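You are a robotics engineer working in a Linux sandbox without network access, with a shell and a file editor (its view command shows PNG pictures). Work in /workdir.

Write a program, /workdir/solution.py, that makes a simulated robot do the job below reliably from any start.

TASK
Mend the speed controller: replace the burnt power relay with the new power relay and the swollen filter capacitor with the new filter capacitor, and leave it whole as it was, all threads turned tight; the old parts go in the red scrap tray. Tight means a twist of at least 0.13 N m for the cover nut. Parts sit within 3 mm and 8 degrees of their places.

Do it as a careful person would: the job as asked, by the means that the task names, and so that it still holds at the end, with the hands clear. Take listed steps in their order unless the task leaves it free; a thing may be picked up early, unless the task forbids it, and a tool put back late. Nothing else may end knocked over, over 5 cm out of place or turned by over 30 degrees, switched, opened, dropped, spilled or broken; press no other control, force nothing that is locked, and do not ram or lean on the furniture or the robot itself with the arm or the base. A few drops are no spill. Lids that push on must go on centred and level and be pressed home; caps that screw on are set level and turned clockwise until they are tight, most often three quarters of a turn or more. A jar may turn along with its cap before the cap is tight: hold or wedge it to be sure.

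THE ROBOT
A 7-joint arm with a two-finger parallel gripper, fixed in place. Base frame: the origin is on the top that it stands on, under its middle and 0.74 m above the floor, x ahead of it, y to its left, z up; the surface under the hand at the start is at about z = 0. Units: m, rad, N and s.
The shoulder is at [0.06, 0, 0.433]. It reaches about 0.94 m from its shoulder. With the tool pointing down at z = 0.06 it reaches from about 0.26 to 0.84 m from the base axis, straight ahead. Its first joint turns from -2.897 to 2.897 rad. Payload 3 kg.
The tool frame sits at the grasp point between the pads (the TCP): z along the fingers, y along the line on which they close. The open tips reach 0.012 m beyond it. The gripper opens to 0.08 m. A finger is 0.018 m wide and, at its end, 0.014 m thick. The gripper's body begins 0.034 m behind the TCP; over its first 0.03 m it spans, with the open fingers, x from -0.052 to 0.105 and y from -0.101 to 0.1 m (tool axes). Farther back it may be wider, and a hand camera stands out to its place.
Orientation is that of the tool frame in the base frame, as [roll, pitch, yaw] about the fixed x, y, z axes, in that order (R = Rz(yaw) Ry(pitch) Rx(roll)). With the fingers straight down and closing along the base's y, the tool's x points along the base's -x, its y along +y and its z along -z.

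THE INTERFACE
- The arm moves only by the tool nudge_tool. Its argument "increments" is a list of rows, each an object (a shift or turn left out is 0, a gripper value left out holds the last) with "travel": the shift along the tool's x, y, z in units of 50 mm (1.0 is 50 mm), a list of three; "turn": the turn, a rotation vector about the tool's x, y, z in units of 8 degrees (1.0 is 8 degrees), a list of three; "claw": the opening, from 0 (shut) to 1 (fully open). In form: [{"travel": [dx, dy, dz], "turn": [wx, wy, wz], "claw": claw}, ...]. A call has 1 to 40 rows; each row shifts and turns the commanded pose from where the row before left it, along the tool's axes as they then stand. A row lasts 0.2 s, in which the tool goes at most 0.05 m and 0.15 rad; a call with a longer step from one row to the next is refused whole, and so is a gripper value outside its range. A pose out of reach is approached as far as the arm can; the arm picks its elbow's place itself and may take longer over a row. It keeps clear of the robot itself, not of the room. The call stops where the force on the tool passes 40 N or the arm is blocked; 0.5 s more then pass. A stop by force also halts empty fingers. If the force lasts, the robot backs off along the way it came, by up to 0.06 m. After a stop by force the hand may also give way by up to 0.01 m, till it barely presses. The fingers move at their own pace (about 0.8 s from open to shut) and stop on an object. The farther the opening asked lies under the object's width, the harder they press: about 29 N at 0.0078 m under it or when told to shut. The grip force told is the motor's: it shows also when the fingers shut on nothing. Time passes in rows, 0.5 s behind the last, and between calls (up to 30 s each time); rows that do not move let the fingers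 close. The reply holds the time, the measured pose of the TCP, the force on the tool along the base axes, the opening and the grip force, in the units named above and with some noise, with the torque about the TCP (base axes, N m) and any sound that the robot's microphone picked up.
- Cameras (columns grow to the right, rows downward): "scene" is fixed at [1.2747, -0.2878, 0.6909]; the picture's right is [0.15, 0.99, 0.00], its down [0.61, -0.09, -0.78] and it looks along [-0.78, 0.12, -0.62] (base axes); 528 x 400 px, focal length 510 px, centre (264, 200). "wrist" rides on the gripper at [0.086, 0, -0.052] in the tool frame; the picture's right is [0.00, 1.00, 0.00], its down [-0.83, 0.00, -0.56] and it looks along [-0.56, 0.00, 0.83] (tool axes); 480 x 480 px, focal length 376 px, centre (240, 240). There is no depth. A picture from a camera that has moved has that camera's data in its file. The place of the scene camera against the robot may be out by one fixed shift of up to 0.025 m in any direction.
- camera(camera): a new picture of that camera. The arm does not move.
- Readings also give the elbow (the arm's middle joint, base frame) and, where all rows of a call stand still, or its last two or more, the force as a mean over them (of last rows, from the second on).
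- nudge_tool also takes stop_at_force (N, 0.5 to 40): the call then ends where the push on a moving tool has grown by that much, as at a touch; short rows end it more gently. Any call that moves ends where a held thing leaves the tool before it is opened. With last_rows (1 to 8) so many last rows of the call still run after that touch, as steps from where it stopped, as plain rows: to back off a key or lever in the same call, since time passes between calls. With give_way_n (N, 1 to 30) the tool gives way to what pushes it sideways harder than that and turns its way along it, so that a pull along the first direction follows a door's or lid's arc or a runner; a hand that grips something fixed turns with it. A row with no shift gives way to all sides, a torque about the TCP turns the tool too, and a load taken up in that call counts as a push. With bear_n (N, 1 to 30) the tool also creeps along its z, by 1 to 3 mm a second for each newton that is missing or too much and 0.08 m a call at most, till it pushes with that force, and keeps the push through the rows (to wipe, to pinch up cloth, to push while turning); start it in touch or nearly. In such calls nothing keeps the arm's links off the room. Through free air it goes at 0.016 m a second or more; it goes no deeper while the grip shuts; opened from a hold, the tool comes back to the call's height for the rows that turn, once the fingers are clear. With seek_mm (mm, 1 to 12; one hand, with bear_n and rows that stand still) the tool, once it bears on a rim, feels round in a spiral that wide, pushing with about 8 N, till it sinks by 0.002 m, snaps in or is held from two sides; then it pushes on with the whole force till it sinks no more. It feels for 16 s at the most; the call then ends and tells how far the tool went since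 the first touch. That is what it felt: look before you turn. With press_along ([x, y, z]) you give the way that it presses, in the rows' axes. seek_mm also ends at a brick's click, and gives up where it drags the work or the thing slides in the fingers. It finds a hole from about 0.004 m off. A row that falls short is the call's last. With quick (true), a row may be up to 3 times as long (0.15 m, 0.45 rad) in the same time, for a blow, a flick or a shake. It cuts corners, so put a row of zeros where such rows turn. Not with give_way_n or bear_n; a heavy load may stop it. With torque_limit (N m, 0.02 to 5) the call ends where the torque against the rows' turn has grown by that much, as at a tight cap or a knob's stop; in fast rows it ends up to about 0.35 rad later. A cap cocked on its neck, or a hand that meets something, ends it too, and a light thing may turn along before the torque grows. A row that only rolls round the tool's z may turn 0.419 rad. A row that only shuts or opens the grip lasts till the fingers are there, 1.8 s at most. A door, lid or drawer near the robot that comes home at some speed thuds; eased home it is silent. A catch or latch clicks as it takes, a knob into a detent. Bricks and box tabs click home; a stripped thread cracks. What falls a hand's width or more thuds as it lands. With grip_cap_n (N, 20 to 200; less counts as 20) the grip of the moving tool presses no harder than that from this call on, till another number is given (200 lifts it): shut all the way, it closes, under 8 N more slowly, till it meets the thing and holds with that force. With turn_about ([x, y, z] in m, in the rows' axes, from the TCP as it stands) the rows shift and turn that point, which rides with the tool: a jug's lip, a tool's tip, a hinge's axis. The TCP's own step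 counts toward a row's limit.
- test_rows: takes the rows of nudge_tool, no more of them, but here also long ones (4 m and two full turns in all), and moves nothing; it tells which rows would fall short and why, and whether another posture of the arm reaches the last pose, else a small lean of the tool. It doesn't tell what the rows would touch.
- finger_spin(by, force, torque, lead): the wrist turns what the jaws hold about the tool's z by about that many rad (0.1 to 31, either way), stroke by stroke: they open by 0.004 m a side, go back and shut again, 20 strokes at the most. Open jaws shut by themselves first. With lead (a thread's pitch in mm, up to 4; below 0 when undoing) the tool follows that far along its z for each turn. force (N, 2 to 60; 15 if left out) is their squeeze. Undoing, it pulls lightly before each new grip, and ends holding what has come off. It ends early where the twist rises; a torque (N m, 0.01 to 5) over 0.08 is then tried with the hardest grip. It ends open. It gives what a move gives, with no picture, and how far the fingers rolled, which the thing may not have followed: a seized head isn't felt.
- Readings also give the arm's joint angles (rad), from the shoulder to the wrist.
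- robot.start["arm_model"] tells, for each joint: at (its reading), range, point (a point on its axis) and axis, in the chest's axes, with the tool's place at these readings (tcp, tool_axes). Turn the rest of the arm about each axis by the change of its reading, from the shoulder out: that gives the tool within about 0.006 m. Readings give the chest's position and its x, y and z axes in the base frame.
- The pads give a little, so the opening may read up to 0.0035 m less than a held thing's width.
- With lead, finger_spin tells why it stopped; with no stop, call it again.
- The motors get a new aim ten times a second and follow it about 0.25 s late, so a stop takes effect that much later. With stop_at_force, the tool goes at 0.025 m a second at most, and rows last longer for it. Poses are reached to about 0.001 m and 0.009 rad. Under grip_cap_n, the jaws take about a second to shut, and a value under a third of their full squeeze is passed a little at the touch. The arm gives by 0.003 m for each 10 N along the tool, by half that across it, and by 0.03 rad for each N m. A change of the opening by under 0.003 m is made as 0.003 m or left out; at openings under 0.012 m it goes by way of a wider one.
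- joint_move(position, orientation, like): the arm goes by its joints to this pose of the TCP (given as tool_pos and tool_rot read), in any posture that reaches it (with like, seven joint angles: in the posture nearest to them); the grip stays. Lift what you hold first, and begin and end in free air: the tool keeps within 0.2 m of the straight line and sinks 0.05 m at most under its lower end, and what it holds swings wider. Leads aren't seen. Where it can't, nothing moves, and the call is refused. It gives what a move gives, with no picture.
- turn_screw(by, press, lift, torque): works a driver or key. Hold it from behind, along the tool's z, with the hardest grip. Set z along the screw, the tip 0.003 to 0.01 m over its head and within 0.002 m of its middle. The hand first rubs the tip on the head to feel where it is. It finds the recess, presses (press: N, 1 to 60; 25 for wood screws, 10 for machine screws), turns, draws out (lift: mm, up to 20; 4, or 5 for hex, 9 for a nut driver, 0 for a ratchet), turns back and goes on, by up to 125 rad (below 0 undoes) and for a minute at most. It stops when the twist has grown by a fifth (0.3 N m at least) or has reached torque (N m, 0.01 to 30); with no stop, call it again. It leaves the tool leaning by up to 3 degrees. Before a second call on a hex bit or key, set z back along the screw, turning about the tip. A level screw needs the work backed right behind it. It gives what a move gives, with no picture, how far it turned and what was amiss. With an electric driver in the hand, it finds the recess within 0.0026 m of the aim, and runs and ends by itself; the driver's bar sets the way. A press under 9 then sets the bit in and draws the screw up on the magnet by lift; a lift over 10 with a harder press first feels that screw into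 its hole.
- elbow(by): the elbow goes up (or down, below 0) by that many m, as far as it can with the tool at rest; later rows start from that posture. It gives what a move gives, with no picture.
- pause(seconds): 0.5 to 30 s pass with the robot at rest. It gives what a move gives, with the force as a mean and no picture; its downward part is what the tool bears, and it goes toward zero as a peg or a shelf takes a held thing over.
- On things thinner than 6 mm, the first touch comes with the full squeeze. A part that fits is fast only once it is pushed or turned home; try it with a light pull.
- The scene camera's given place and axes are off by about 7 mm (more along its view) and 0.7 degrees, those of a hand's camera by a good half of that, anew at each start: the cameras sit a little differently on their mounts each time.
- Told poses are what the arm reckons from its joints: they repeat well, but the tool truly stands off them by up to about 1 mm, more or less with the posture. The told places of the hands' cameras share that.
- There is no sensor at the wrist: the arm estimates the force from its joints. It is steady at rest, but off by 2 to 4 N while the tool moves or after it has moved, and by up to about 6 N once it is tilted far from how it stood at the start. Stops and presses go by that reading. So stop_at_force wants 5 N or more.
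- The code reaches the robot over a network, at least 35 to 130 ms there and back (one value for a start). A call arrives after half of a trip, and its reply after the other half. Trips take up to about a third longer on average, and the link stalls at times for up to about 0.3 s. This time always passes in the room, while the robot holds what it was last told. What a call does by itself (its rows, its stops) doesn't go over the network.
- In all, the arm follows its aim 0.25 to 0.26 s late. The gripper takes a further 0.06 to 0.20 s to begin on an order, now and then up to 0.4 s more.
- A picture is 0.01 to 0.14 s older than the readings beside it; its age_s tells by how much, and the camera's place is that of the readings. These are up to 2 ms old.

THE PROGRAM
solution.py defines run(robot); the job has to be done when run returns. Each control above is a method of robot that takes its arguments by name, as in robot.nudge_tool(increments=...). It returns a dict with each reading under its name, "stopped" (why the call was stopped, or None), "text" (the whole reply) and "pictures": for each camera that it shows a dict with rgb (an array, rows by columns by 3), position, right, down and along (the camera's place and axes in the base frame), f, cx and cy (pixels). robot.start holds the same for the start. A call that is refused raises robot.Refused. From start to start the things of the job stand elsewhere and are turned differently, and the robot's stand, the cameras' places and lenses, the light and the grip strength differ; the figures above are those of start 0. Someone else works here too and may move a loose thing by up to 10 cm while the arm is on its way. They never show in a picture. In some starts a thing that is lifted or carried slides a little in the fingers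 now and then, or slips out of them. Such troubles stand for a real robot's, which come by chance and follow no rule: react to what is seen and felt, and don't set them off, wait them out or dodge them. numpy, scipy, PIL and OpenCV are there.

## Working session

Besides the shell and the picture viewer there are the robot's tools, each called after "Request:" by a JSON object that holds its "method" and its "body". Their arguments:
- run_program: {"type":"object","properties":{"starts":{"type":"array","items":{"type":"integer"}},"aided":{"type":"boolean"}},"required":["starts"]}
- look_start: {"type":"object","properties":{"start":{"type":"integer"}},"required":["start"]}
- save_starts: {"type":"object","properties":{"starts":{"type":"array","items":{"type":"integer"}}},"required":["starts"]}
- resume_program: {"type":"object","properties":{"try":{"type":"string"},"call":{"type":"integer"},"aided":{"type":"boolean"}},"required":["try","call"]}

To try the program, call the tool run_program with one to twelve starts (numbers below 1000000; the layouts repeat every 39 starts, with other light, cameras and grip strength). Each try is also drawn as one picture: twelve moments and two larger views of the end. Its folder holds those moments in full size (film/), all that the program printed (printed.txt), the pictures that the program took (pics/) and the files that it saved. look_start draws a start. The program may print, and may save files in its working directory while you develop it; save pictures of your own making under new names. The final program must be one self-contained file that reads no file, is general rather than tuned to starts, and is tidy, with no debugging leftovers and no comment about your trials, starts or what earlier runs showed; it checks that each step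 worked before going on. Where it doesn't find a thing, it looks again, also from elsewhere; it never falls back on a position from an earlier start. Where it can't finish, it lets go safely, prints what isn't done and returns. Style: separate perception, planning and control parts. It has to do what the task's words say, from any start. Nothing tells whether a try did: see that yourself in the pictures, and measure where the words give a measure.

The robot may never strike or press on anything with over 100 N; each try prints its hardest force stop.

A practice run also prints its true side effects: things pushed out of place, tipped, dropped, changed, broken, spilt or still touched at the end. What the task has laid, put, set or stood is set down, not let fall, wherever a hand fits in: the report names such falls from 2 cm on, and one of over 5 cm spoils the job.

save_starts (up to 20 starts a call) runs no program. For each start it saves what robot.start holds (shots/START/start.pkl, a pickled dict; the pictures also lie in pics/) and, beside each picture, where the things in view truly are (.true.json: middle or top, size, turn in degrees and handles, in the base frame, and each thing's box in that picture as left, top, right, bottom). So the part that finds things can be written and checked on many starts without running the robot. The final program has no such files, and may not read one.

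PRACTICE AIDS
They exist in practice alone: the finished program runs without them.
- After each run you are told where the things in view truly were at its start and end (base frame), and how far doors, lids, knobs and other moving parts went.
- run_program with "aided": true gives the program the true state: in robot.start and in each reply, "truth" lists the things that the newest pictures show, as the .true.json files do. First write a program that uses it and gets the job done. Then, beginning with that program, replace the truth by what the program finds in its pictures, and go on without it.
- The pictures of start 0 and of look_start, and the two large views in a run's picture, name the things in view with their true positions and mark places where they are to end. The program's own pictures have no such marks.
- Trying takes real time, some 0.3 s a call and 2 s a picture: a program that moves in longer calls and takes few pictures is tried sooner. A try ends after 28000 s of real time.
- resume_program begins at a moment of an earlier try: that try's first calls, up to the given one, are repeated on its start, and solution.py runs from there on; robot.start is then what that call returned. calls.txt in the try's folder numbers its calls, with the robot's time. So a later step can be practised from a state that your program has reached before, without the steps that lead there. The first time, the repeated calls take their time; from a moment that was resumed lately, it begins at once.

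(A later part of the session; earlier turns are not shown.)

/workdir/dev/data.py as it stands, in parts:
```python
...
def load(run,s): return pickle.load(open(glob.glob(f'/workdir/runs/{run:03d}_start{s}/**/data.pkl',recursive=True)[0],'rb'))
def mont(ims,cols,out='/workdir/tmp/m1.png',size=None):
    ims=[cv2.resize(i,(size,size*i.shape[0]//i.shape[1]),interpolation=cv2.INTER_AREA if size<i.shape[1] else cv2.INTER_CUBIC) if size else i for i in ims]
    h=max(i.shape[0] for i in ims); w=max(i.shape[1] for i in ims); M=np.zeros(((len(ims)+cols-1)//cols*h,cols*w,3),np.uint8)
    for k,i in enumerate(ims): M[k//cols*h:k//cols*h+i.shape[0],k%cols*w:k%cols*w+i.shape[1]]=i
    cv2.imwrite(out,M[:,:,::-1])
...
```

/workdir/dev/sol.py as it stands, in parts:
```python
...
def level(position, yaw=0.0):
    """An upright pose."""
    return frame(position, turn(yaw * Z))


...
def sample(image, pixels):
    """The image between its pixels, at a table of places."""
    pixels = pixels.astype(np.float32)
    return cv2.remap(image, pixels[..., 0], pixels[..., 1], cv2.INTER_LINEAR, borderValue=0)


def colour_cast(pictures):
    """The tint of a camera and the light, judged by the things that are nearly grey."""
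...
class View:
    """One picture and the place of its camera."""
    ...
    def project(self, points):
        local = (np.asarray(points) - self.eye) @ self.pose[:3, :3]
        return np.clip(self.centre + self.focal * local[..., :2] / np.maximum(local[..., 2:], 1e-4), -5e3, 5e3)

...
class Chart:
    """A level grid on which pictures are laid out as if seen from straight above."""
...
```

View /workdir/tmp/m1.png

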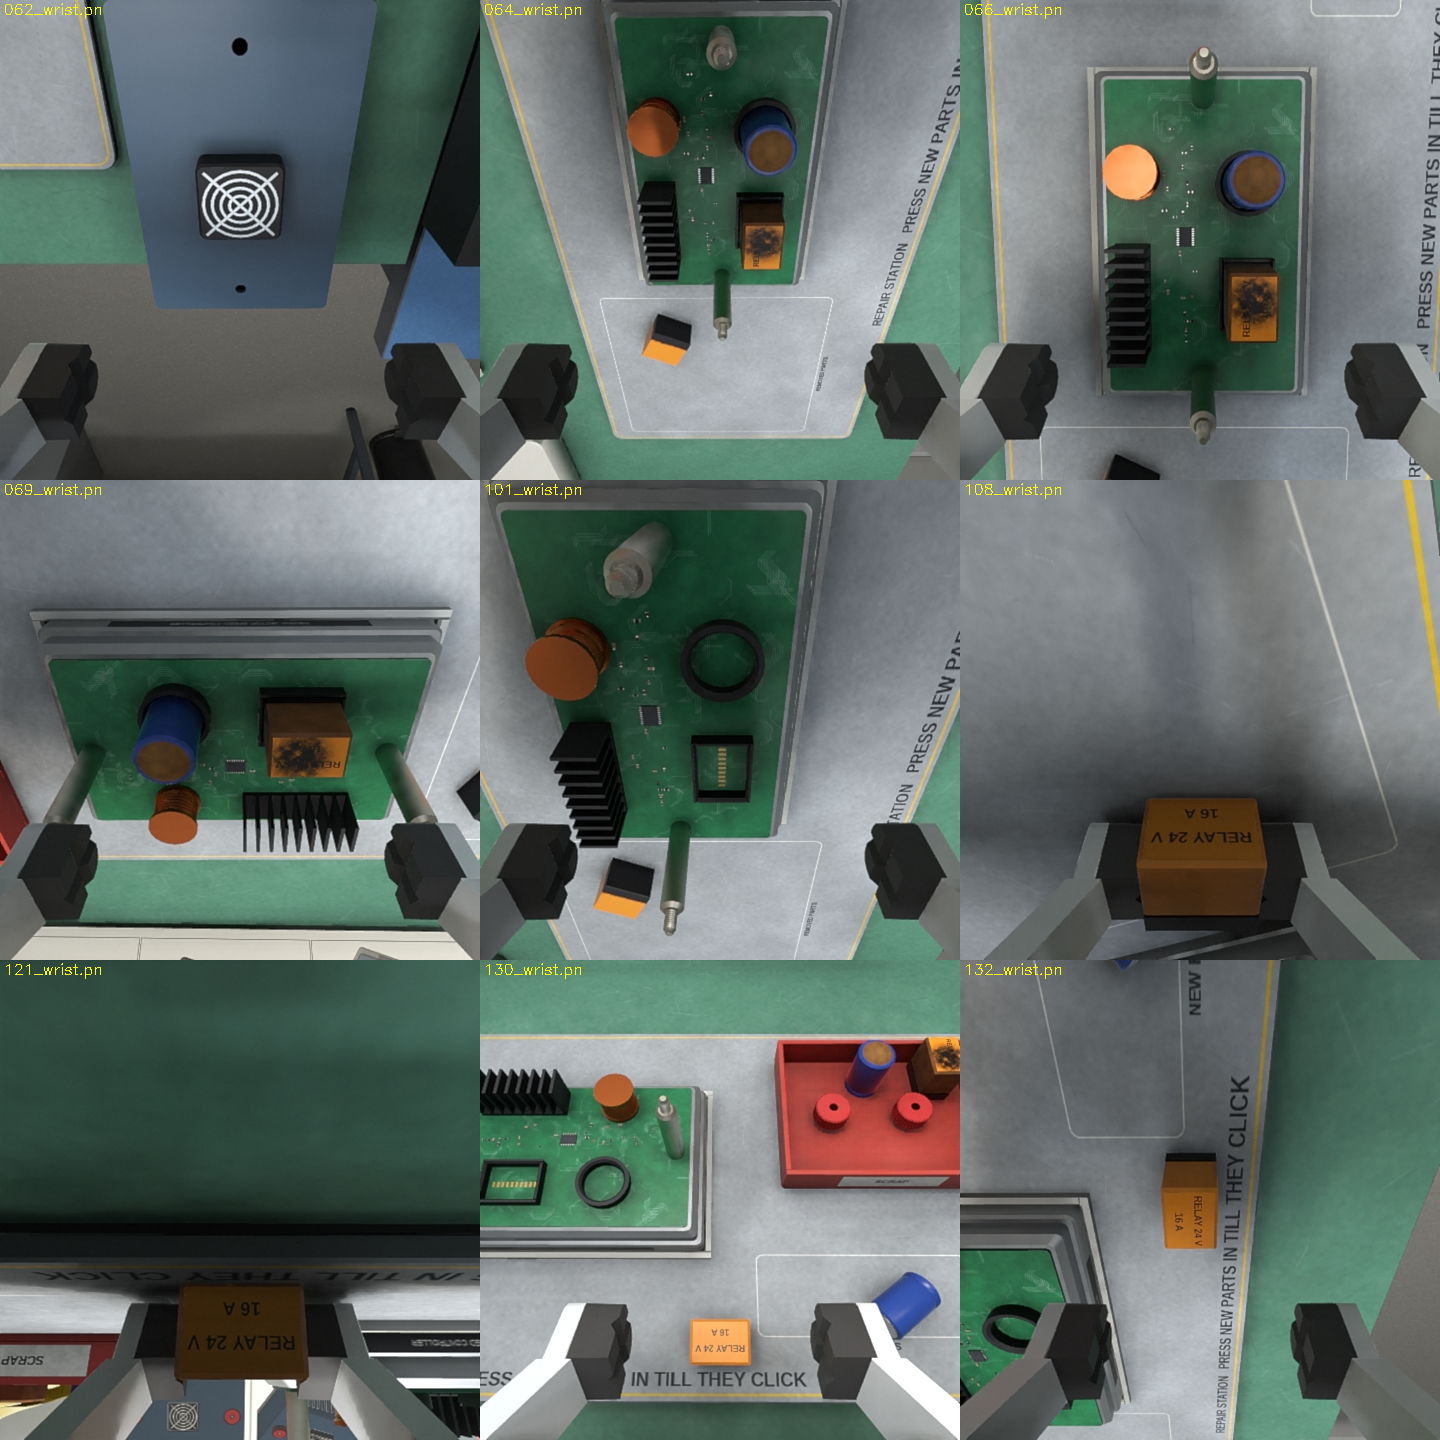

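View /workdir/tmp/m2.png

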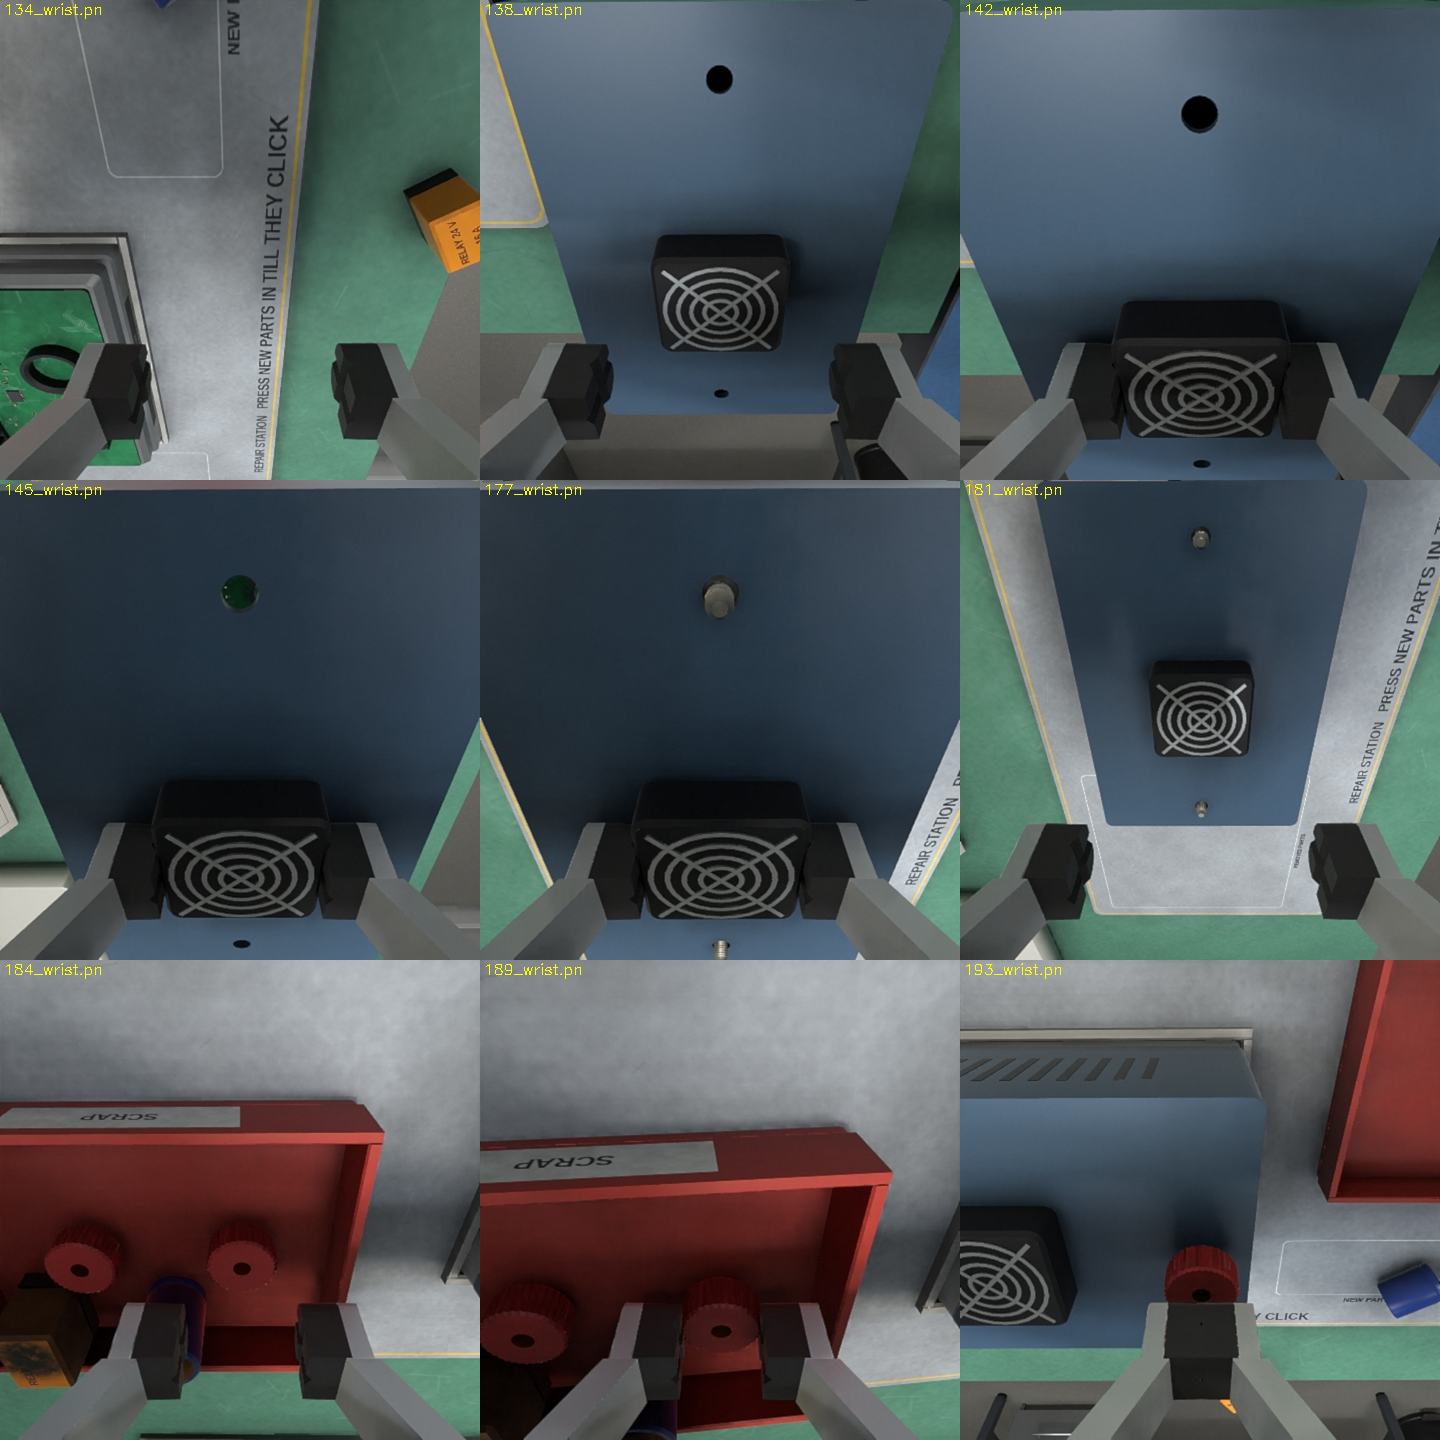

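```bash
cd /workdir && grep -h settle runs/019_start[0-3]/printed.txt; ls dev; ls runs/019_start0; tail -n 25 runs/011_start27/printed.txt | cut -c1-260
```

```text
settle 0 [ 0.377   0.4149 -0.1602] 0.0041
settle 1 [ 0.177  -0.5851 -0.1602] 0.0041
settle 2 [ 0.177   0.5149 -0.3602] 0.0094
settle 0 [-0.7189 -0.1676  0.723 ] 0.002
settle 1 [ 0.3811 -0.3676 -0.277 ] 0.002
settle 2 [-0.1189  0.3324  0.523 ] 0.0071
settle 0 [-0.1536  0.0764 -0.3078] 0.0032
settle 1 [-0.1536  0.1764 -0.4078] 0.0032
settle 2 [ 0.0464 -0.2236  0.7922] 0.0061
settle 0 [-0.7762  0.4221 -0.6491] 0.001
settle 1 [ 0.1238 -0.0779  0.2509] 0.0
settle 2 [ 0.1238 -0.0779  0.2509] 0.0
settle 0 [ 0.5906  0.4768 -0.232 ] 0.002
settle 1 [-0.8094 -0.4232 -0.032 ] 0.002
settle 2 [ 0.5906 -0.2232 -0.132 ] 0.007
settle 0 [-0.4834  0.4672 -0.6606] 0.0063
settle 1 [-0.2834  0.1672  0.2394] 0.0037
settle 2 [ 0.6166 -0.0328  0.3394] 0.0037
settle 0 [-0.0017  0.0886  0.2685] 0.0032
settle 1 [-0.0017  0.0886  0.2685] 0.0032
settle 2 [-0.0017  0.0886  0.2685] 0.006
settle 0 [ 0.0967 -0.146  -0.3777] 0.003
settle 1 [ 0.0967 -0.146  -0.4777] 0.0036
settle 2 [ 0.1967 -0.146   0.3223] 0.006
settle 0 [-0.183   0.235  -0.1665] 0.0096
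settle 1 [-0.083   0.335  -0.2665] 0.0045
settle 2 [-0.583  -0.365   0.8335] 0.0045
settle 0 [0.0862 0.4776 0.3319] 0.0022
settle 1 [0.0862 0.4776 0.3319] 0.0022
settle 2 [ 0.2862 -0.7224 -0.5681] 0.0022
settle 0 [-0.3946 -0.4884  0.1372] 0.0073
settle 1 [-0.1946  0.1116  0.0372] 0.0023
settle 2 [-0.1946  0.1116  0.0372] 0.0023
settle 0 [ 0.3337 -0.1364  0.0389] 0.0028
settle 1 [ 0.3337 -0.1364  0.0389] 0.0028
settle 2 [ 0.3337 -0.1364  0.0389] 0.0028
__pycache__
collect.py
data.py
hand.py
lib.py
list.py
mk.sh
mont.py
overview.py
reach.py
rect.py
sol.py
calls.txt
data.pkl
film
film.png
pics
printed.txt
solution.py
grip 0.03 0.0304 0.1 [-0.2, -0.5, -2.1]
move [0.425 0.024 0.137] err [-1.2  0.4  0.1] rot [-0.   -0.    0.52] F [1.2, 1.0, -0.7] o 0.0304 None 
grip 0.08 0.0802 0.1 [-0.9, 0.3, -1.2]
move [0.6105 0.1048 0.1499] err [0.2 0.1 0. ] rot [ 0.09 -0.11 -0.21] F [0.9, 0.0, -2.0] o 0.0802 None 
move [0.749 0.044 0.073] err [-0.1 -0.2 -0.2] rot [-0.09 -0.11  0.01] F [0.0, 0.1, -1.3] o 0.0802 None 
   T [('new power relay', [0.749, 0.044, 0.018], 64.0, 90)]
move [0.749 0.044 0.023] err [ 0.6 -0.4 -0.3] rot [-0.09 -0.    0.01] F [-0.6, 0.4, -0.7] o 0.0502 None 
grip 0 0.0277 24.8 [-0.1, 0.4, -2.4]
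move [0.749 0.044 0.143] err [-0.1 -0.3 -0.3] rot [-0.09 -0.11  0.13] F [0.5, -0.4, -2.4] o 0.0277 None 
move [0.52  0.185 0.027] err [ 0.8 -0.3  0. ] rot [-0.09 -0.    0.22] F [0.3, 1.2, -2.4] o 0.0277 None 
move [0.52  0.185 0.019] err [0.4 0.5 3.4] rot [-0.09 -0.    0.1 ] F [-0.2, 1.5, -2.4] o 0.0277 stopped in row 1: the force on the tool changed by as much as was asked; the commanded pose now lies on the row's line, as far along as the tool got {'stopped in ro
grip 0.05 0.0498 0.1 [-0.2, 1.6, -2.4]
move [0.52  0.185 0.063] err [-0.6 -0.7 -0.4] rot [0. 0. 0.] F [0.5, 0.6, -1.9] o 0.0498 None 
   T [('new power relay', [0.52, 0.185, 0.018], 180.0, 90)]
move [0.52  0.185 0.073] err [-0.3 -0.8  0.2] rot [ 0.11  0.21 -0.16] F [0.3, -1.1, -2.5] o 0.0498 None 
move [0.52  0.185 0.024] err [-0.6  0.1 -0.2] rot [-0.    0.09 -0.16] F [0.4, -0.5, -3.2] o 0.0498 None 
grip 0 0.0277 25.0 [1.7, -0.4, -2.3]
move [0.52  0.185 0.143] err [-0.3 -0.9 -0.4] rot [ 0.11  0.09 -0.16] F [-1.1, -1.0, -2.4] o 0.0277 None 
move [0.52  0.19  0.036] err [0.6 0.5 0. ] rot [ 0.09 -0.11 -0.13] F [1.2, -2.3, -1.6] o 0.0277 None 
move [0.52 0.19 0.02] err [-0.1  0.3  2.4] rot [ 0.05  0.18 -0.06] F [1.0, -1.6, -1.3] o 0.0277 stopped in row 1: the force on the tool changed by as much as was asked; the commanded pose now lies on the row's line, as far along as the tool got {'stopped in ro
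   T [('new power relay', [0.52, 0.185, 0.023], 0.0, 5)]
grip 0.05 0.0498 0.0 [1.1, -1.5, -2.4]
move [0.52   0.1902 0.1224] err [-0.4 -0.3  0.1] rot [ 0.09 -0.17 -0.07] F [0.3, -2.0, -2.7] o 0.0498 None 
   T [('new power relay', [0.52, 0.186, 0.022], 0.0, 0)]
   T [('new power relay', [0.52, 0.186, 0.022], 0.0, 0)]
```

```bash
cd /workdir && cat runs/*/printed.txt runs/*/calls.txt | grep -o -i "[a-z ,;:]*short[a-z ,;:.0-9]*" | sort | uniq -c | sort -rn | head; cat runs/*/printed.txt | grep -o "stopped[^{']*" | sed 's/[0-9.]\+/N/g' | sort | uniq -c | sort -rn | head -20; cat dev/lib.py; grep -n "snap" runs/*/printed.txt | cut -c1-420; head -c 600 runs/016_start27/calls.txt
```

```text
     12 stopped in row N: the torque grew by the amount asked; the commanded pose is now the measured one
     10 stopped
      4 stopped in row N: the force on the tool changed by as much as was asked; the commanded pose now lies on the row
      4 stopped in row N
      2 stopped: it has come off its thread and is still held
      1 stopped: the jaws are shut, and hold nothing
      1 stopped in row N: the force on the tool passed its limit at N N (the readings are from after the stop); the commanded pose is now the measured one q [-N  N  N  N -N  N -N]
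import numpy as np, cv2, pickle
from scipy.spatial.transform import Rotation as Rot
def rz(a): return Rot.from_euler('z',a).as_matrix()
def ry(a): return Rot.from_euler('y',a).as_matrix()
def down(heading, tilt=0.0):
    """heading: where the camera looks to (tool -x). tilt>0: fingers lean toward the camera side (camera rises?)"""
    return rz(heading)@np.diag([-1.,1,-1])@ry(tilt)
def unit(a): return np.array([np.cos(a),np.sin(a),0.])
class Arm:
    def __init__(s,robot):
        s.r=robot; s.take(robot.start); s.truth={}; s.sync()
        s.note(robot.start)
    def sync(s): s.cp,s.cR=s.p.copy(),s.R.copy()
    def note(s,rep):
        t=rep.get('truth')
        if t:
            s.truth_raw=t
    def take(s,rep):
        s.rep=rep; s.p=np.array(rep['tool_pos']); s.R=Rot.from_euler('xyz',rep['tool_rot']).as_matrix(); s.note(rep); return rep
    def rows(s,p,R,step=0.045,turn=0.13,claw=None):
        rv=Rot.from_matrix(s.cR.T@R).as_rotvec(); d=p-s.cp
        n=max(1,int(np.ceil(max(np.linalg.norm(d)/step,np.linalg.norm(rv)/turn))))
        out=[];Rc=s.cR
        for i in range(n):
            row={'travel':(Rc.T@d/n/0.05).tolist(),'turn':(rv/n/np.radians(8)).tolist()}
            if claw is not None: row['claw']=claw/0.08
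            out.append(row); Rc=Rc@Rot.from_rotvec(rv/n).as_matrix()
        return out
    def move(s,p,R=None,step=0.045,turn=0.13,claw=None,**k):
        R=s.cR if R is None else R; p=np.array(p,float)
        rows=s.rows(p,R,step,turn,claw)
        for i in range(0,len(rows),40):
            rep=s.take(s.r.nudge_tool(increments=rows[i:i+40],**k))
            if rep['stopped']: break
        s.cp,s.cR=p,R
        if rep['stopped'] or 'bear_n' in k: s.sync()
        print('move',np.round(p,4),'err',np.round((s.p-p)*1000,1),'rot',np.round(np.degrees(Rot.from_matrix(R.T@s.R).as_rotvec()),2),'F',rep['wrist_force'],'o',rep['opening'],rep['stopped'],extra(rep))
        return rep
    def grip(s,w,**k):
        rep=s.take(s.r.nudge_tool(increments=[{'claw':w/0.08}],**k)); print('grip',w,rep['opening'],rep['finger_force'],rep['wrist_force']); return rep
    def look(s,cam='wrist'):
        rep=s.r.camera(camera=cam); s.note(rep); s.camrep=rep; return rep['pictures'][cam]

class Kin:
    def __init__(s,start):
        m=start['arm_model']; s.at=np.array(m['at']); s.lo,s.hi=np.array(m['range']).T
        C=np.array(start['chest axes']).T; o=np.array(start['chest position'])
        s.pt=np.array(m['point'])@C.T+o; s.ax=np.array(m['axis'])@C.T; s.ax/=np.linalg.norm(s.ax,axis=1)[:,None]
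        s.p0=C@np.array(m['tcp'])+o; s.R0=Rot.from_matrix(C@np.array(m['tool_axes']).T).as_matrix()
        s.K=np.array([[[0,-a[2],a[1]],[a[2],0,-a[0]],[-a[1],a[0],0]] for a in s.ax]); s.K2=s.K@s.K
    def fk(s,q):
        d=q-s.at; Rs=np.eye(3)+np.sin(d)[:,None,None]*s.K+(1-np.cos(d))[:,None,None]*s.K2
        R=np.eye(3);t=np.zeros(3);P=np.zeros((7,3));A=np.zeros((7,3))
        for i in range(7):
            P[i]=R@s.pt[i]+t;A[i]=R@s.ax[i]
            R=R@Rs[i]; t=P[i]-R@s.pt[i]
        return R@s.p0+t,R@s.R0,P,A
    def ik(s,p,R,q0=None,margin=0.08):
        if q0 is None:
            b=np.arctan2(p[1],p[0]); h=np.arctan2(-R[1,0],-R[0,0]) if abs(R[2,0])<0.9 else np.arctan2(-R[0,1],R[1,1])
            q7=(b-h+0.785+np.pi)%(2*np.pi)-np.pi-0.785
            q0=np.array([b,0.7,0,1.9,0,0.6,q7])
        q=np.clip(q0,s.lo+margin,s.hi-margin)
        for it in range(60):
            pp,RR,P,A=s.fk(q)
            e=np.r_[p-pp,0.3*Rot.from_matrix(R@RR.T).as_rotvec()]
            J=np.vstack([np.cross(A,pp-P).T,0.3*A.T])
            Ji=J.T@np.linalg.inv(J@J.T+1e-4*np.eye(6))
            g=np.zeros(7); g[2]=-q[2]
            g+=2*(np.maximum(0,s.lo+0.3-q)-np.maximum(0,q-s.hi+0.3))
            dq=Ji@e+(0.5*(g-Ji@(J@g)) if it<45 else 0)
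            dq*=min(1,0.4/ (np.abs(dq).max()+1e-9))
            q=np.clip(q+dq,s.lo+margin,s.hi-margin)
        return q,np.linalg.norm(e)
def jmove(s,p,R):
    if not hasattr(s,'kin'): s.kin=Kin(s.r.start)
    p=np.array(p,float); q,e=s.kin.ik(p,R); t=s.rep['clock']
    rep=s.take(s.r.joint_move(position=p.tolist(),orientation=Rot.from_matrix(R).as_euler('xyz').tolist(),like=q.tolist()))
    s.cp,s.cR=p,R
    if rep['stopped'] or e>0.002: print('jmove',p,e,rep['stopped'])
Arm.jmove=jmove

def extra(rep):
    return {k:v for k,v in rep.items() if k not in ('stopped','text','clock','tool_pos','tool_rot','wrist_force','ft_torque','opening','finger_force','joint angles','elbow',"joints allow a turn about the tool's z of",'chest position','chest axes','truth','pictures')} or ''
def tr(a,name,cam='wrist'):
    a.look(cam)
    print('   T',[ (t['name'],t.get('centre'),t.get('yaw'),t.get('tilt')) for t in a.truth_raw if name in t['name']])
def resumed(robot,n=27):
    a=Arm(robot); a.kin=Kin(pickle.load(open(f'/workdir/shots/{n}/start.pkl','rb'))); return a
up=np.array([0,0,1.]); D=np.radians
def quiet(f,*a,**k):
    import io,contextlib
    with contextlib.redirect_stdout(io.StringIO()): return f(*a,**k)
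def brief(r): return {k:v for k,v in r.items() if k not in ('text','tool_rot','finger_force','joint angles','elbow',"joints allow a turn about the tool's z of",'chest position','chest axes','truth','pictures') and not k.startswith('stopped in')}
runs/013_start27/printed.txt:14:[0, 0.001, 0] [0.  0.7 0.4] [4.6, -0.2, -9.2] snap
1 2.1 s joint_move
2 4.1 s nudge_tool
3 4.8 s nudge_tool
4 4.9 s camera
5 68.8 s finger_spin
6 68.9 s camera
7 139.6 s finger_spin
8 139.6 s camera
9 169.4 s finger_spin
10 169.5 s camera
11 169.6 s camera
12 170.5 s nudge_tool
13 170.6 s camera
14 176.1 s joint_move
15 176.1 s camera
16 177.4 s nudge_tool
17 178.2 s nudge_tool
18 179.1 s nudge_tool
19 180.4 s nudge_tool
20 182.7 s joint_move
21 183.4 s nudge_tool
22 184.3 s nudge_tool
23 184.4 s camera
24 249.1 s finger_spin
25 249.1 s camera
26 321.5 s finger_spin
27 321.5 s camera
28 352.0 s finger_spin
29 352.0 s camera
30 352.1 s camera
3
```

```bash
cd /workdir && cat runs/016_start27/printed.txt | cut -c1-200 | tail -n 40; tail -n 32 runs/016_start27/solution.py
```

```text
   T [('cover nut', [0.458, 0.054, 0.019], -92.0, 0), ('cover nut', [0.407, 0.051, 0.019], -22.0, 0)]
grip 0 0.0213 25.5 [1.6, -0.1, -0.5]
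   T [('cover nut', [0.545, 0.085, 0.108], -2.0, 0)]
[0.001, 0, 0] [0.2 0.4 0. ] [1.3, -0.2, -0.4] None
[0.002, 0, 0] [ 1.2  0.  -0.1] [-0.6, 2.8, -0.3] None
[0.003, 0, 0] [ 1.4 -0.1 -0.6] [-5.5, 1.0, -2.5] None
[0, 0.002, 0] [ 1.2  1.1 -0.4] [-2.3, -2.2, 0.9] None
[0, 0, 0] [ 1.2  0.9 -0.3] [2.2, -0.2, -0.8] None
   T [('cover nut', [0.546, 0.086, 0.088], -7.0, 0)]
{'stopped': None, 'clock': 653.1, 'tool_pos': [0.5465, 0.0856, 0.0922], 'wrist_force': [0.6, 1.0, 0.1], 'mean force': [0.56, 1.05, 0.1], 'ft_torque': [-0.19, -0.08, 0.08], 'opening': 0.0331, 'stops so
   T [('cover nut', [0.546, 0.085, 0.085], -49.0, 0), ('cover nut', [0.407, 0.051, 0.019], -22.0, 0)]
{'stopped': 'the twist at the wrist rose to the torque asked for', 'clock': 729.7, 'tool_pos': [0.5467, 0.085, 0.0903], 'wrist_force': [0.5, 0.2, -0.4], 'mean force': [0.73, 0.03, -0.46], 'ft_torque':
   T [('cover nut', [0.546, 0.085, 0.083], -33.0, 0)]
{'stopped': 'the twist at the wrist rose to the torque asked for', 'clock': 741.5, 'tool_pos': [0.5466, 0.0849, 0.0902], 'wrist_force': [0.7, -0.1, -0.2], 'mean force': [0.65, -0.11, -0.15], 'ft_torqu
   T [('cover nut', [0.546, 0.085, 0.083], -34.0, 0)]
{'stopped': None, 'clock': 759.2, 'tool_pos': [0.546, 0.085, 0.0899], 'wrist_force': [1.4, -0.6, -1.0], 'mean force': [1.32, -0.49, -0.96], 'ft_torque': [0.1, 0.15, -0.08], 'opening': 0.0331, 'stops s
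   T [('cover nut', [0.546, 0.085, 0.083], -35.0, 0), ('cover nut', [0.407, 0.05, 0.019], -22.0, 0)]
import sys; sys.path.insert(0,'/workdir/dev')
from lib import *
def run(robot):
    a=resumed(robot)
    quiet(a.move,a.p+0.05*up,claw=0.04)
    n=np.array([0.458,0.054,0.0255]); R=down(0)
    a.jmove(n+0.13*up,R); quiet(a.move,n+0.03*up,claw=0.032); tr(a,'nut'); quiet(a.move,n); quiet(a.move,n); a.grip(0); a.look(); quiet(a.move,n+0.13*up)
    s=np.array([0.5454,0.085,0.095]); R=down(np.pi/2)
    a.jmove(s+0.05*up,R);quiet(a.move,s+0.02*up); tr(a,'nut')
    for off in ([0.001,0,0],[0.002,0,0],[0.003,0,0],[0,0.002,0],[0,0,0]):
        quiet(a.move,s+off+0.006*up); quiet(a.move,s+off+0.006*up);r=quiet(a.move,s+off-0.008*up,stop_at_force=5); print(off,np.round((a.p-s)*1000,1),r['wrist_force'],r.get('heard'))
        if off!=[0,0,0]: quiet(a.move,a.p+0.006*up)
    tr(a,'nut')
    for i in range(5):
        r=a.take(robot.finger_spin(by=31,lead=0.8,force=20,torque=0.2)); print(brief(r)); tr(a,'nut')
        if r['stopped']: break
    for tq in (0.2,0.3):
        r=a.take(robot.finger_spin(by=3,lead=0.8,force=20,torque=tq)); print(brief(r)); tr(a,'nut')
```

```bash
cd /workdir && cat runs/013_start27/printed.txt | cut -c1-200; tail -n 22 runs/013_start27/solution.py; echo ------; cat runs/017_start13/printed.txt | cut -c1-220 | tail -n 22; echo -----; tail -n 30 runs/018_start52/solution.py; tail -n 30 runs/018_start52/printed.txt | cut -c1-220
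```

```text
grip 0.04 0.0399 0.1 [-0.6, -0.4, -2.6]
move [0.5194 0.1854 0.111 ] err [ 0.1 -0.1 -0.2] rot [ 0.   -0.11  0.  ] F [0.9, 0.8, -1.9] o 0.0399 None 
   T [('new power relay', [0.516, 0.275, 0.014], -148.0, 0)]
grip 0 0.0194 25.5 [0.8, 1.1, -2.2]
   T [('new power relay', [0.516, 0.275, 0.014], -148.0, 0)]
move [0.516 0.275 0.123] err [-0.5  0.  -0.8] rot [ 0.09 -0.11  0.09] F [0.6, 0.4, -1.9] o 0.0194 None 
   T [('new power relay', [0.633, 0.105, 0.076], 0.0, 0)]
[0.001, 0, 0] [1.  0.3 4.7] [0.4, 1.0, -1.9] None
   T [('speed controller base', [0.609, 0.085, 0.045], 180.0, 0)]
[0.002, 0, 0] [ 2.5 -0.3  5.8] [0.0, 0.2, -0.4] None
   T [('speed controller base', [0.609, 0.085, 0.045], 180.0, 0)]
[0.003, 0, 0] [3.4 0.1 6. ] [1.4, -1.2, -0.5] None
   T [('speed controller base', [0.609, 0.085, 0.045], 180.0, 0)]
[0, 0.001, 0] [0.  0.7 0.4] [4.6, -0.2, -9.2] snap
   T [('speed controller base', [0.609, 0.085, 0.045], -180.0, 0)]
[0, 0.002, 0] [3.5 0.7 4.3] [-3.4, -1.1, -6.2] None
   T [('speed controller base', [0.613, 0.085, 0.048], -179.0, 2)]
[0, 0.003, 0] [1.5 2.8 7.4] [3.2, -0.5, -11.2] None
   T [('speed controller base', [0.612, 0.087, 0.05], -178.0, 3)]
0 [-0.9  0.6  5.5] [1.6, 1.1, -7.1] None
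-2 [-0.7  0.4  4.8] [2.3, 1.3, -3.8] None
-4 [0.3 0.4 2.5] [4.5, -0.7, -5.7] None
-6 [0.3 0.4 2.5] [2.9, -0.7, -1.4] None
-8 [0.3 0.5 2.5] [0.7, -1.1, 3.3] None
-10 [0.3 0.5 2.5] [-2.0, -1.5, 8.5] None
-12 [0.3 0.5 2.4] [-4.4, -1.9, 13.2] None
   T [('new power relay', [0.634, 0.105, 0.046], 0.0, 0)]
-2 [0.  0.4 2.7] [6.7, 0.1, -10.9] None
0 [-0.4 -0.1  4. ] [7.4, -0.2, -12.4] None
2 [-0.9  0.3  5.5] [5.6, -0.1, -13.1] None
4 [-1.5 -0.1  6.4] [3.8, 0.9, -13.9] None
6 [-2.  -0.1  7.8] [0.8, 0.5, -14.2] None
8 [-1.2  0.1 11.1] [0.1, 0.9, -14.0] None
   T [('new power relay', [0.632, 0.105, 0.054], 0.0, 4)]
import sys; sys.path.insert(0,'/workdir/dev')
from lib import *
import lib
up=np.array([0,0,1.]); D=np.radians
def quiet(f,*a,**k):
    import io,contextlib
    with contextlib.redirect_stdout(io.StringIO()): return f(*a,**k)
def run(robot):
    a=resumed(robot)
    a.grip(0.04); a.move(a.p+0.08*up)
    w=np.array([0.516,0.275,0.023]); R=down(D(-148+180)); R=down(D(-148)); a.jmove(w+0.1*up,R); quiet(a.move,w+0.03*up); tr(a,'new p'); quiet(a.move,w); quiet(a.move,w); a.grip(0); tr(a,'new p'); a.move(w+0.1*up); a.jmove(a.cp,down(0))
    s=np.array([0.6334,0.105,0.055])
    quiet(a.move,s+0.07*up); quiet(a.move,s+0.03*up); tr(a,'new p')
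    for off in ([0.001,0,0],[0.002,0,0],[0.003,0,0],[0,0.001,0],[0,0.002,0],[0,0.003,0]):
        quiet(a.move,s+off+0.015*up); quiet(a.move,s+off+0.015*up);r=quiet(a.move,s+off-0.003*up,stop_at_force=5); print(off,np.round((a.p-s)*1000,1),r['wrist_force'],r.get('heard')); tr(a,'base'); quiet(a.move,a.p+0.012*up)
    quiet(a.move,s+0.015*up); 
    for i in range(7): 
        r=quiet(a.move,s-0.002*i*up); print(-2*i,np.round((a.p-s)*1000,1),r['wrist_force'],r.get('heard'))
    tr(a,'new p')
    for i in range(6): 
        r=quiet(a.move,s+(0.002*i-0.002)*up); print(2*i-2,np.round((a.p-s)*1000,1),r['wrist_force'],r.get('heard'))
    tr(a,'new p')
------
10.8 151.9 [-1.  -1.8  0.8] [8.2, -1.9, 0.2] [-0.42, 0.18, 0.07] 0.0208 [-0.15  1.44  0.57  0.79 -0.3   0.79 -0.99] None None
12.6 161.8 [-0.8 -1.7  1.2] [8.5, -1.2, -1.9] [-0.18, 0.22, 0.05] 0.0206 [-0.14  1.44  0.55  0.79 -0.27  0.79 -1.  ] None None
14.4 170.6 [-1.5 -2.1  0.8] [7.4, -2.6, -0.9] [-0.23, 0.24, 0.09] 0.0208 [-0.13  1.43  0.53  0.8  -0.25  0.78 -1.  ] None None
16.2 180.1 [-1.5 -2.3  1. ] [11.3, -3.3, -2.1] [-0.13, 0.18, 0.15] 0.0206 [-0.14  1.42  0.52  0.82 -0.23  0.77 -1.  ] None None
18.0 189.4 [-2.  -2.9  0.8] [6.9, -4.0, -1.8] [-0.28, -0.02, -0.12] 0.0208 [-0.13  1.41  0.51  0.82 -0.22  0.77 -1.01] None None
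19.8 198.6 [-2.2 -3.5  1. ] [9.8, -5.8, -1.5] [-0.14, 0.18, 0.12] 0.0206 [-0.13  1.41  0.5   0.83 -0.21  0.76 -1.01] None None
21.6 207.8 [-2.6 -3.5  1.3] [10.4, -4.8, -0.7] [-0.2, -0.04, -0.01] 0.0206 [-0.13  1.4   0.49  0.84 -0.2   0.75 -1.  ] None None
23.4 217.4 [-3.2 -4.3  1. ] [9.7, -6.0, -0.6] [-0.15, 0.15, -0.1] 0.0208 [-0.13  1.39  0.48  0.85 -0.19  0.75 -1.01] None None
25.2 226.9 [-2.5 -3.3  2.2] [13.4, -4.0, -1.7] [-0.14, 0.1, -0.02] 0.0206 [-0.12  1.39  0.48  0.84 -0.18  0.76 -1.02] None None
27.0 236.3 [-3.4 -5.1  1.1] [9.1, -5.2, -1.1] [-0.42, -0.22, 0.08] 0.0206 [-0.13  1.39  0.47  0.86 -0.18  0.75 -1.02] None None
28.8 245.7 [-4.1 -5.6  1.3] [11.9, -5.3, -1.2] [-0.29, 0.13, 0.05] 0.0206 [-0.13  1.38  0.46  0.87 -0.17  0.74 -1.01] None None
30.6 254.9 [-4.3 -6.   1.9] [11.2, -6.1, -0.8] [-0.29, 0.28, -0.05] 0.0208 [-0.13  1.38  0.46  0.87 -0.17  0.74 -1.01] None None
32.4 264.4 [-4.4 -5.7  2. ] [8.4, -6.1, -1.7] [-0.37, -0.26, -0.07] 0.0206 [-0.13  1.37  0.46  0.88 -0.17  0.74 -1.02] None None
34.2 274.5 [-4.8 -7.   1. ] [10.9, -6.1, -1.2] [-0.22, 0.23, -0.11] 0.0204 [-0.13  1.37  0.46  0.87 -0.16  0.75 -1.02] None None
36.0 283.7 [-5.3 -7.   2.1] [10.1, -6.2, -1.7] [-0.3, 0.04, -0.08] 0.0206 [-0.13  1.36  0.46  0.9  -0.16  0.72 -1.02] None None
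37.8 293.5 [-9.1  0.3  1.3] [-0.4, 1.5, 0.4] [-0.19, 0.02, 0.01] 0.0206 [-0.13  1.36  0.46  0.91 -0.16  0.73 -1.02] None None
39.6 302.0 [-9.9 -1.3  0.1] [0.0, 1.0, -0.5] [-0.16, 0.02, 0.09] 0.0 [-0.13  1.35  0.47  0.92 -0.16  0.73 -1.03] None None
41.4 310.8 [-10.1  -1.1   0.6] [-0.6, 0.8, -1.5] [-0.31, -0.09, 0.09] 0.0 [-0.13  1.35  0.46  0.93 -0.16  0.72 -1.02] None None
43.2 319.9 [-10.7  -1.5   0.1] [-0.4, -0.4, -1.5] [-0.07, 0.08, 0.16] 0.0 [-0.13  1.34  0.46  0.94 -0.16  0.72 -1.02] None None
   T [('cover nut', [0.942, 0.136, 0.019], 115.0, 90), ('cover nut', [0.696, 0.228, 0.015], -155.0, 0)]
move [0.8728 0.1329 0.1085] err [-10.5  -1.    1. ] rot [ 0.25 -0.12 -0.17] F [-0.2, 1.2, -2.0] o 0.0 None {'stops so far': '3, the hardest at 40 N'}
   T [('cover nut', [0.942, 0.136, 0.019], 115.0, 90), ('cover nut', [0.696, 0.228, 0.015], -155.0, 0)]
-----
import sys; sys.path.insert(0,'/workdir/dev')
from lib import *
def T(r,n): return [(t['centre'],t['yaw']) for t in r['truth'] if n in t['name']]
def test(a,c,b,lean,z,k):
    def pose(h):
        R=down(h,-lean); return np.array([c[0],c[1],z])-R[:,2]*0.0065,R
    def to(h,step=0.1,**kw):
        r=quiet(a.move,*pose(h),turn=step,**kw); hh=np.arctan2(-a.R[1,0],-a.R[0,0])
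        return f"{hh-b:.2f}:{r['ft_torque'][2]:+.2f}"+('!' if r['stopped'] else '')+(r.get('heard') or '')
    def yaw(): a.look(); return [t['yaw'] for t in a.truth_raw if 'nut' in t['name'] and abs(t['centre'][0]-c[0])<0.01]
    p,R=pose(b); a.jmove(p+0.04*up,R); quiet(a.grip,0.034); quiet(a.move,p); 
    print('free',[to(b-0.1*i) for i in range(1,5)],[to(b-0.4+0.1*i) for i in range(1,5)],yaw())
    a.grip(0); print('undo',[to(b+0.1*i) for i in range(1,6)],yaw())
    print('do',[to(b+0.5-0.1*i) for i in range(1,11)],yaw(),a.rep['wrist_force'])
    print('undo',to(b),yaw())
    for lim in (0.1,0.15,0.2):
        to(b+0.3); to(b+0.25); print('lim',lim,to(b-0.6,step=0.04,torque_limit=lim),yaw(),a.rep['stopped'])
    to(b); quiet(a.grip,0.034); to(b+0.05); to(b)
    for tq in (0.2,0.2,0.25):
        r=a.take(a.r.finger_spin(by=0.7,force=20,torque=tq)); a.sync(); print(r['stopped'],r['fingers rolled'],r['strokes'],r['tool_rot'],r['tool_pos'],r.get('heard'),yaw()); to(b)
    quiet(a.move,p+0.05*up)
def run(robot):
    a=Arm(robot)
    n=[0.746,0.135]; b=np.arctan2(n[1],n[0]-0.06)
    test(a,n,b,0,0.083,0)
    n=[0.874,0.135]; b=np.arctan2(n[1],n[0]-0.06)
    test(a,n,b,D(20),0.0855,1)
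free ['-0.10:+0.06', '-0.20:+0.08', '-0.30:+0.00', '-0.40:-0.01'] ['-0.30:+0.07', '-0.20:-0.02', '-0.10:+0.10', '0.00:-0.01'] [-180.0]
grip 0 0.0209 30.2 [1.0, -3.0, 2.5]
undo ['0.10:+0.06', '0.20:+0.04', '0.30:+0.12', '0.40:+0.07', '0.50:+0.00'] [-153.0]
do ['0.40:+0.09', '0.30:+0.00', '0.20:-0.08', '0.10:-0.05', '0.00:+0.12', '-0.10:+0.04', '-0.20:+0.00', '-0.30:+0.12', '-0.39:+0.26', '-0.49:+0.20'] [150.0] [1.8, -0.8, 0.7]
undo 0.00:-0.06 [176.0]
lim 0.1 0.21:-0.01! [-172.0] stopped in row 3: the torque grew by the amount asked; the commanded pose is now the measured one
lim 0.15 0.05:-0.01! [179.0] stopped in row 7: the torque grew by the amount asked; the commanded pose is now the measured one
lim 0.2 -0.48:-0.07! [149.0] stopped in row 21: the torque grew by the amount asked; the commanded pose is now the measured one
the twist at the wrist rose to the torque asked for 0.157 2 [3.141, 0.003, 2.979] [0.7459, 0.1347, 0.0892] None [156.0]
None 0.698 1 [3.141, 0.003, 2.644] [0.7459, 0.1347, 0.0893] None [155.0]
None 0.698 1 [3.142, -0.002, 2.634] [0.7459, 0.1346, 0.0901] None [155.0]
free ['-0.10:+0.07', '-0.20:-0.09', '-0.30:+0.10', '-0.40:+0.12'] ['-0.30:+0.10', '-0.20:+0.09', '-0.10:+0.12', '0.00:+0.05'] [180.0]
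grip 0 0.0209 30.0 [0.7, -2.2, 4.0]
undo ['0.10:+0.07', '0.20:-0.06', '0.31:+0.04', '0.40:+0.00', '0.50:+0.00'] [-154.0]
do ['0.40:+0.11', '0.30:+0.05', '0.20:-0.09', '0.10:-0.06', '0.00:-0.11', '-0.10:+0.04', '-0.19:+0.11', '-0.29:+0.25', '-0.39:+0.16', '-0.49:+0.20'] [149.0] [3.7, -3.5, 5.0]
undo 0.00:+0.18 [175.0]
lim 0.1 -0.19:+0.02! [164.0] stopped in row 13: the torque grew by the amount asked; the commanded pose is now the measured one
lim 0.15 0.15:+0.01! [-176.0] stopped in row 4: the torque grew by the amount asked; the commanded pose is now the measured one
lim 0.2 -0.03:+0.05! [173.0] stopped in row 8: the torque grew by the amount asked; the commanded pose is now the measured one
the twist at the wrist rose to the torque asked for 0.017 2 [3.123, 0.344, -3.079] [0.8726, 0.1343, 0.0923] None [168.0]
the twist at the wrist rose to the torque asked for 0.035 2 [3.1, 0.349, -3.135] [0.8715, 0.1343, 0.0922] None [165.0]
the twist at the wrist rose to the torque asked for 0.017 2 [3.024, 0.325, 2.903] [0.8713, 0.1346, 0.094] None [155.0]
```

```bash
cd /workdir && cat > tmp/d.py <<'E'
import sys,json; sys.path.insert(0,'dev')
from data import *; from sol import *
def V(p):
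    j=json.load(open(p+'.json')); j['rgb']=cv2.imread(p+'.png')[:,:,::-1]; return View(j,colour_cast([j]))
ims=[]
for p,z in (('runs/008_start27/pics/066_wrist',0.032),('runs/011_start27/pics/101_wrist',0.038)):
    v=V(p); b=level((0.609,0.085,0),np.pi)
    c=Chart(b,(-0.09,0.09),(-0.06,0.06),0.0002); im=np.uint8(np.clip(sample(v.rgb,v.project(c.points+z*Z))*1.5,0,255))
    for k in range(0,900,50): cv2.line(im,(k,0),(k,8 if k!=450 else 600),(255,255,0),1)
    for k in range(0,600,50): cv2.line(im,(0,k),(8 if k!=300 else 900,k),(255,255,0),1)
    ims.append(im)
mont(ims,1)
E
python3 tmp/d.py
```

```text
(no output)
```

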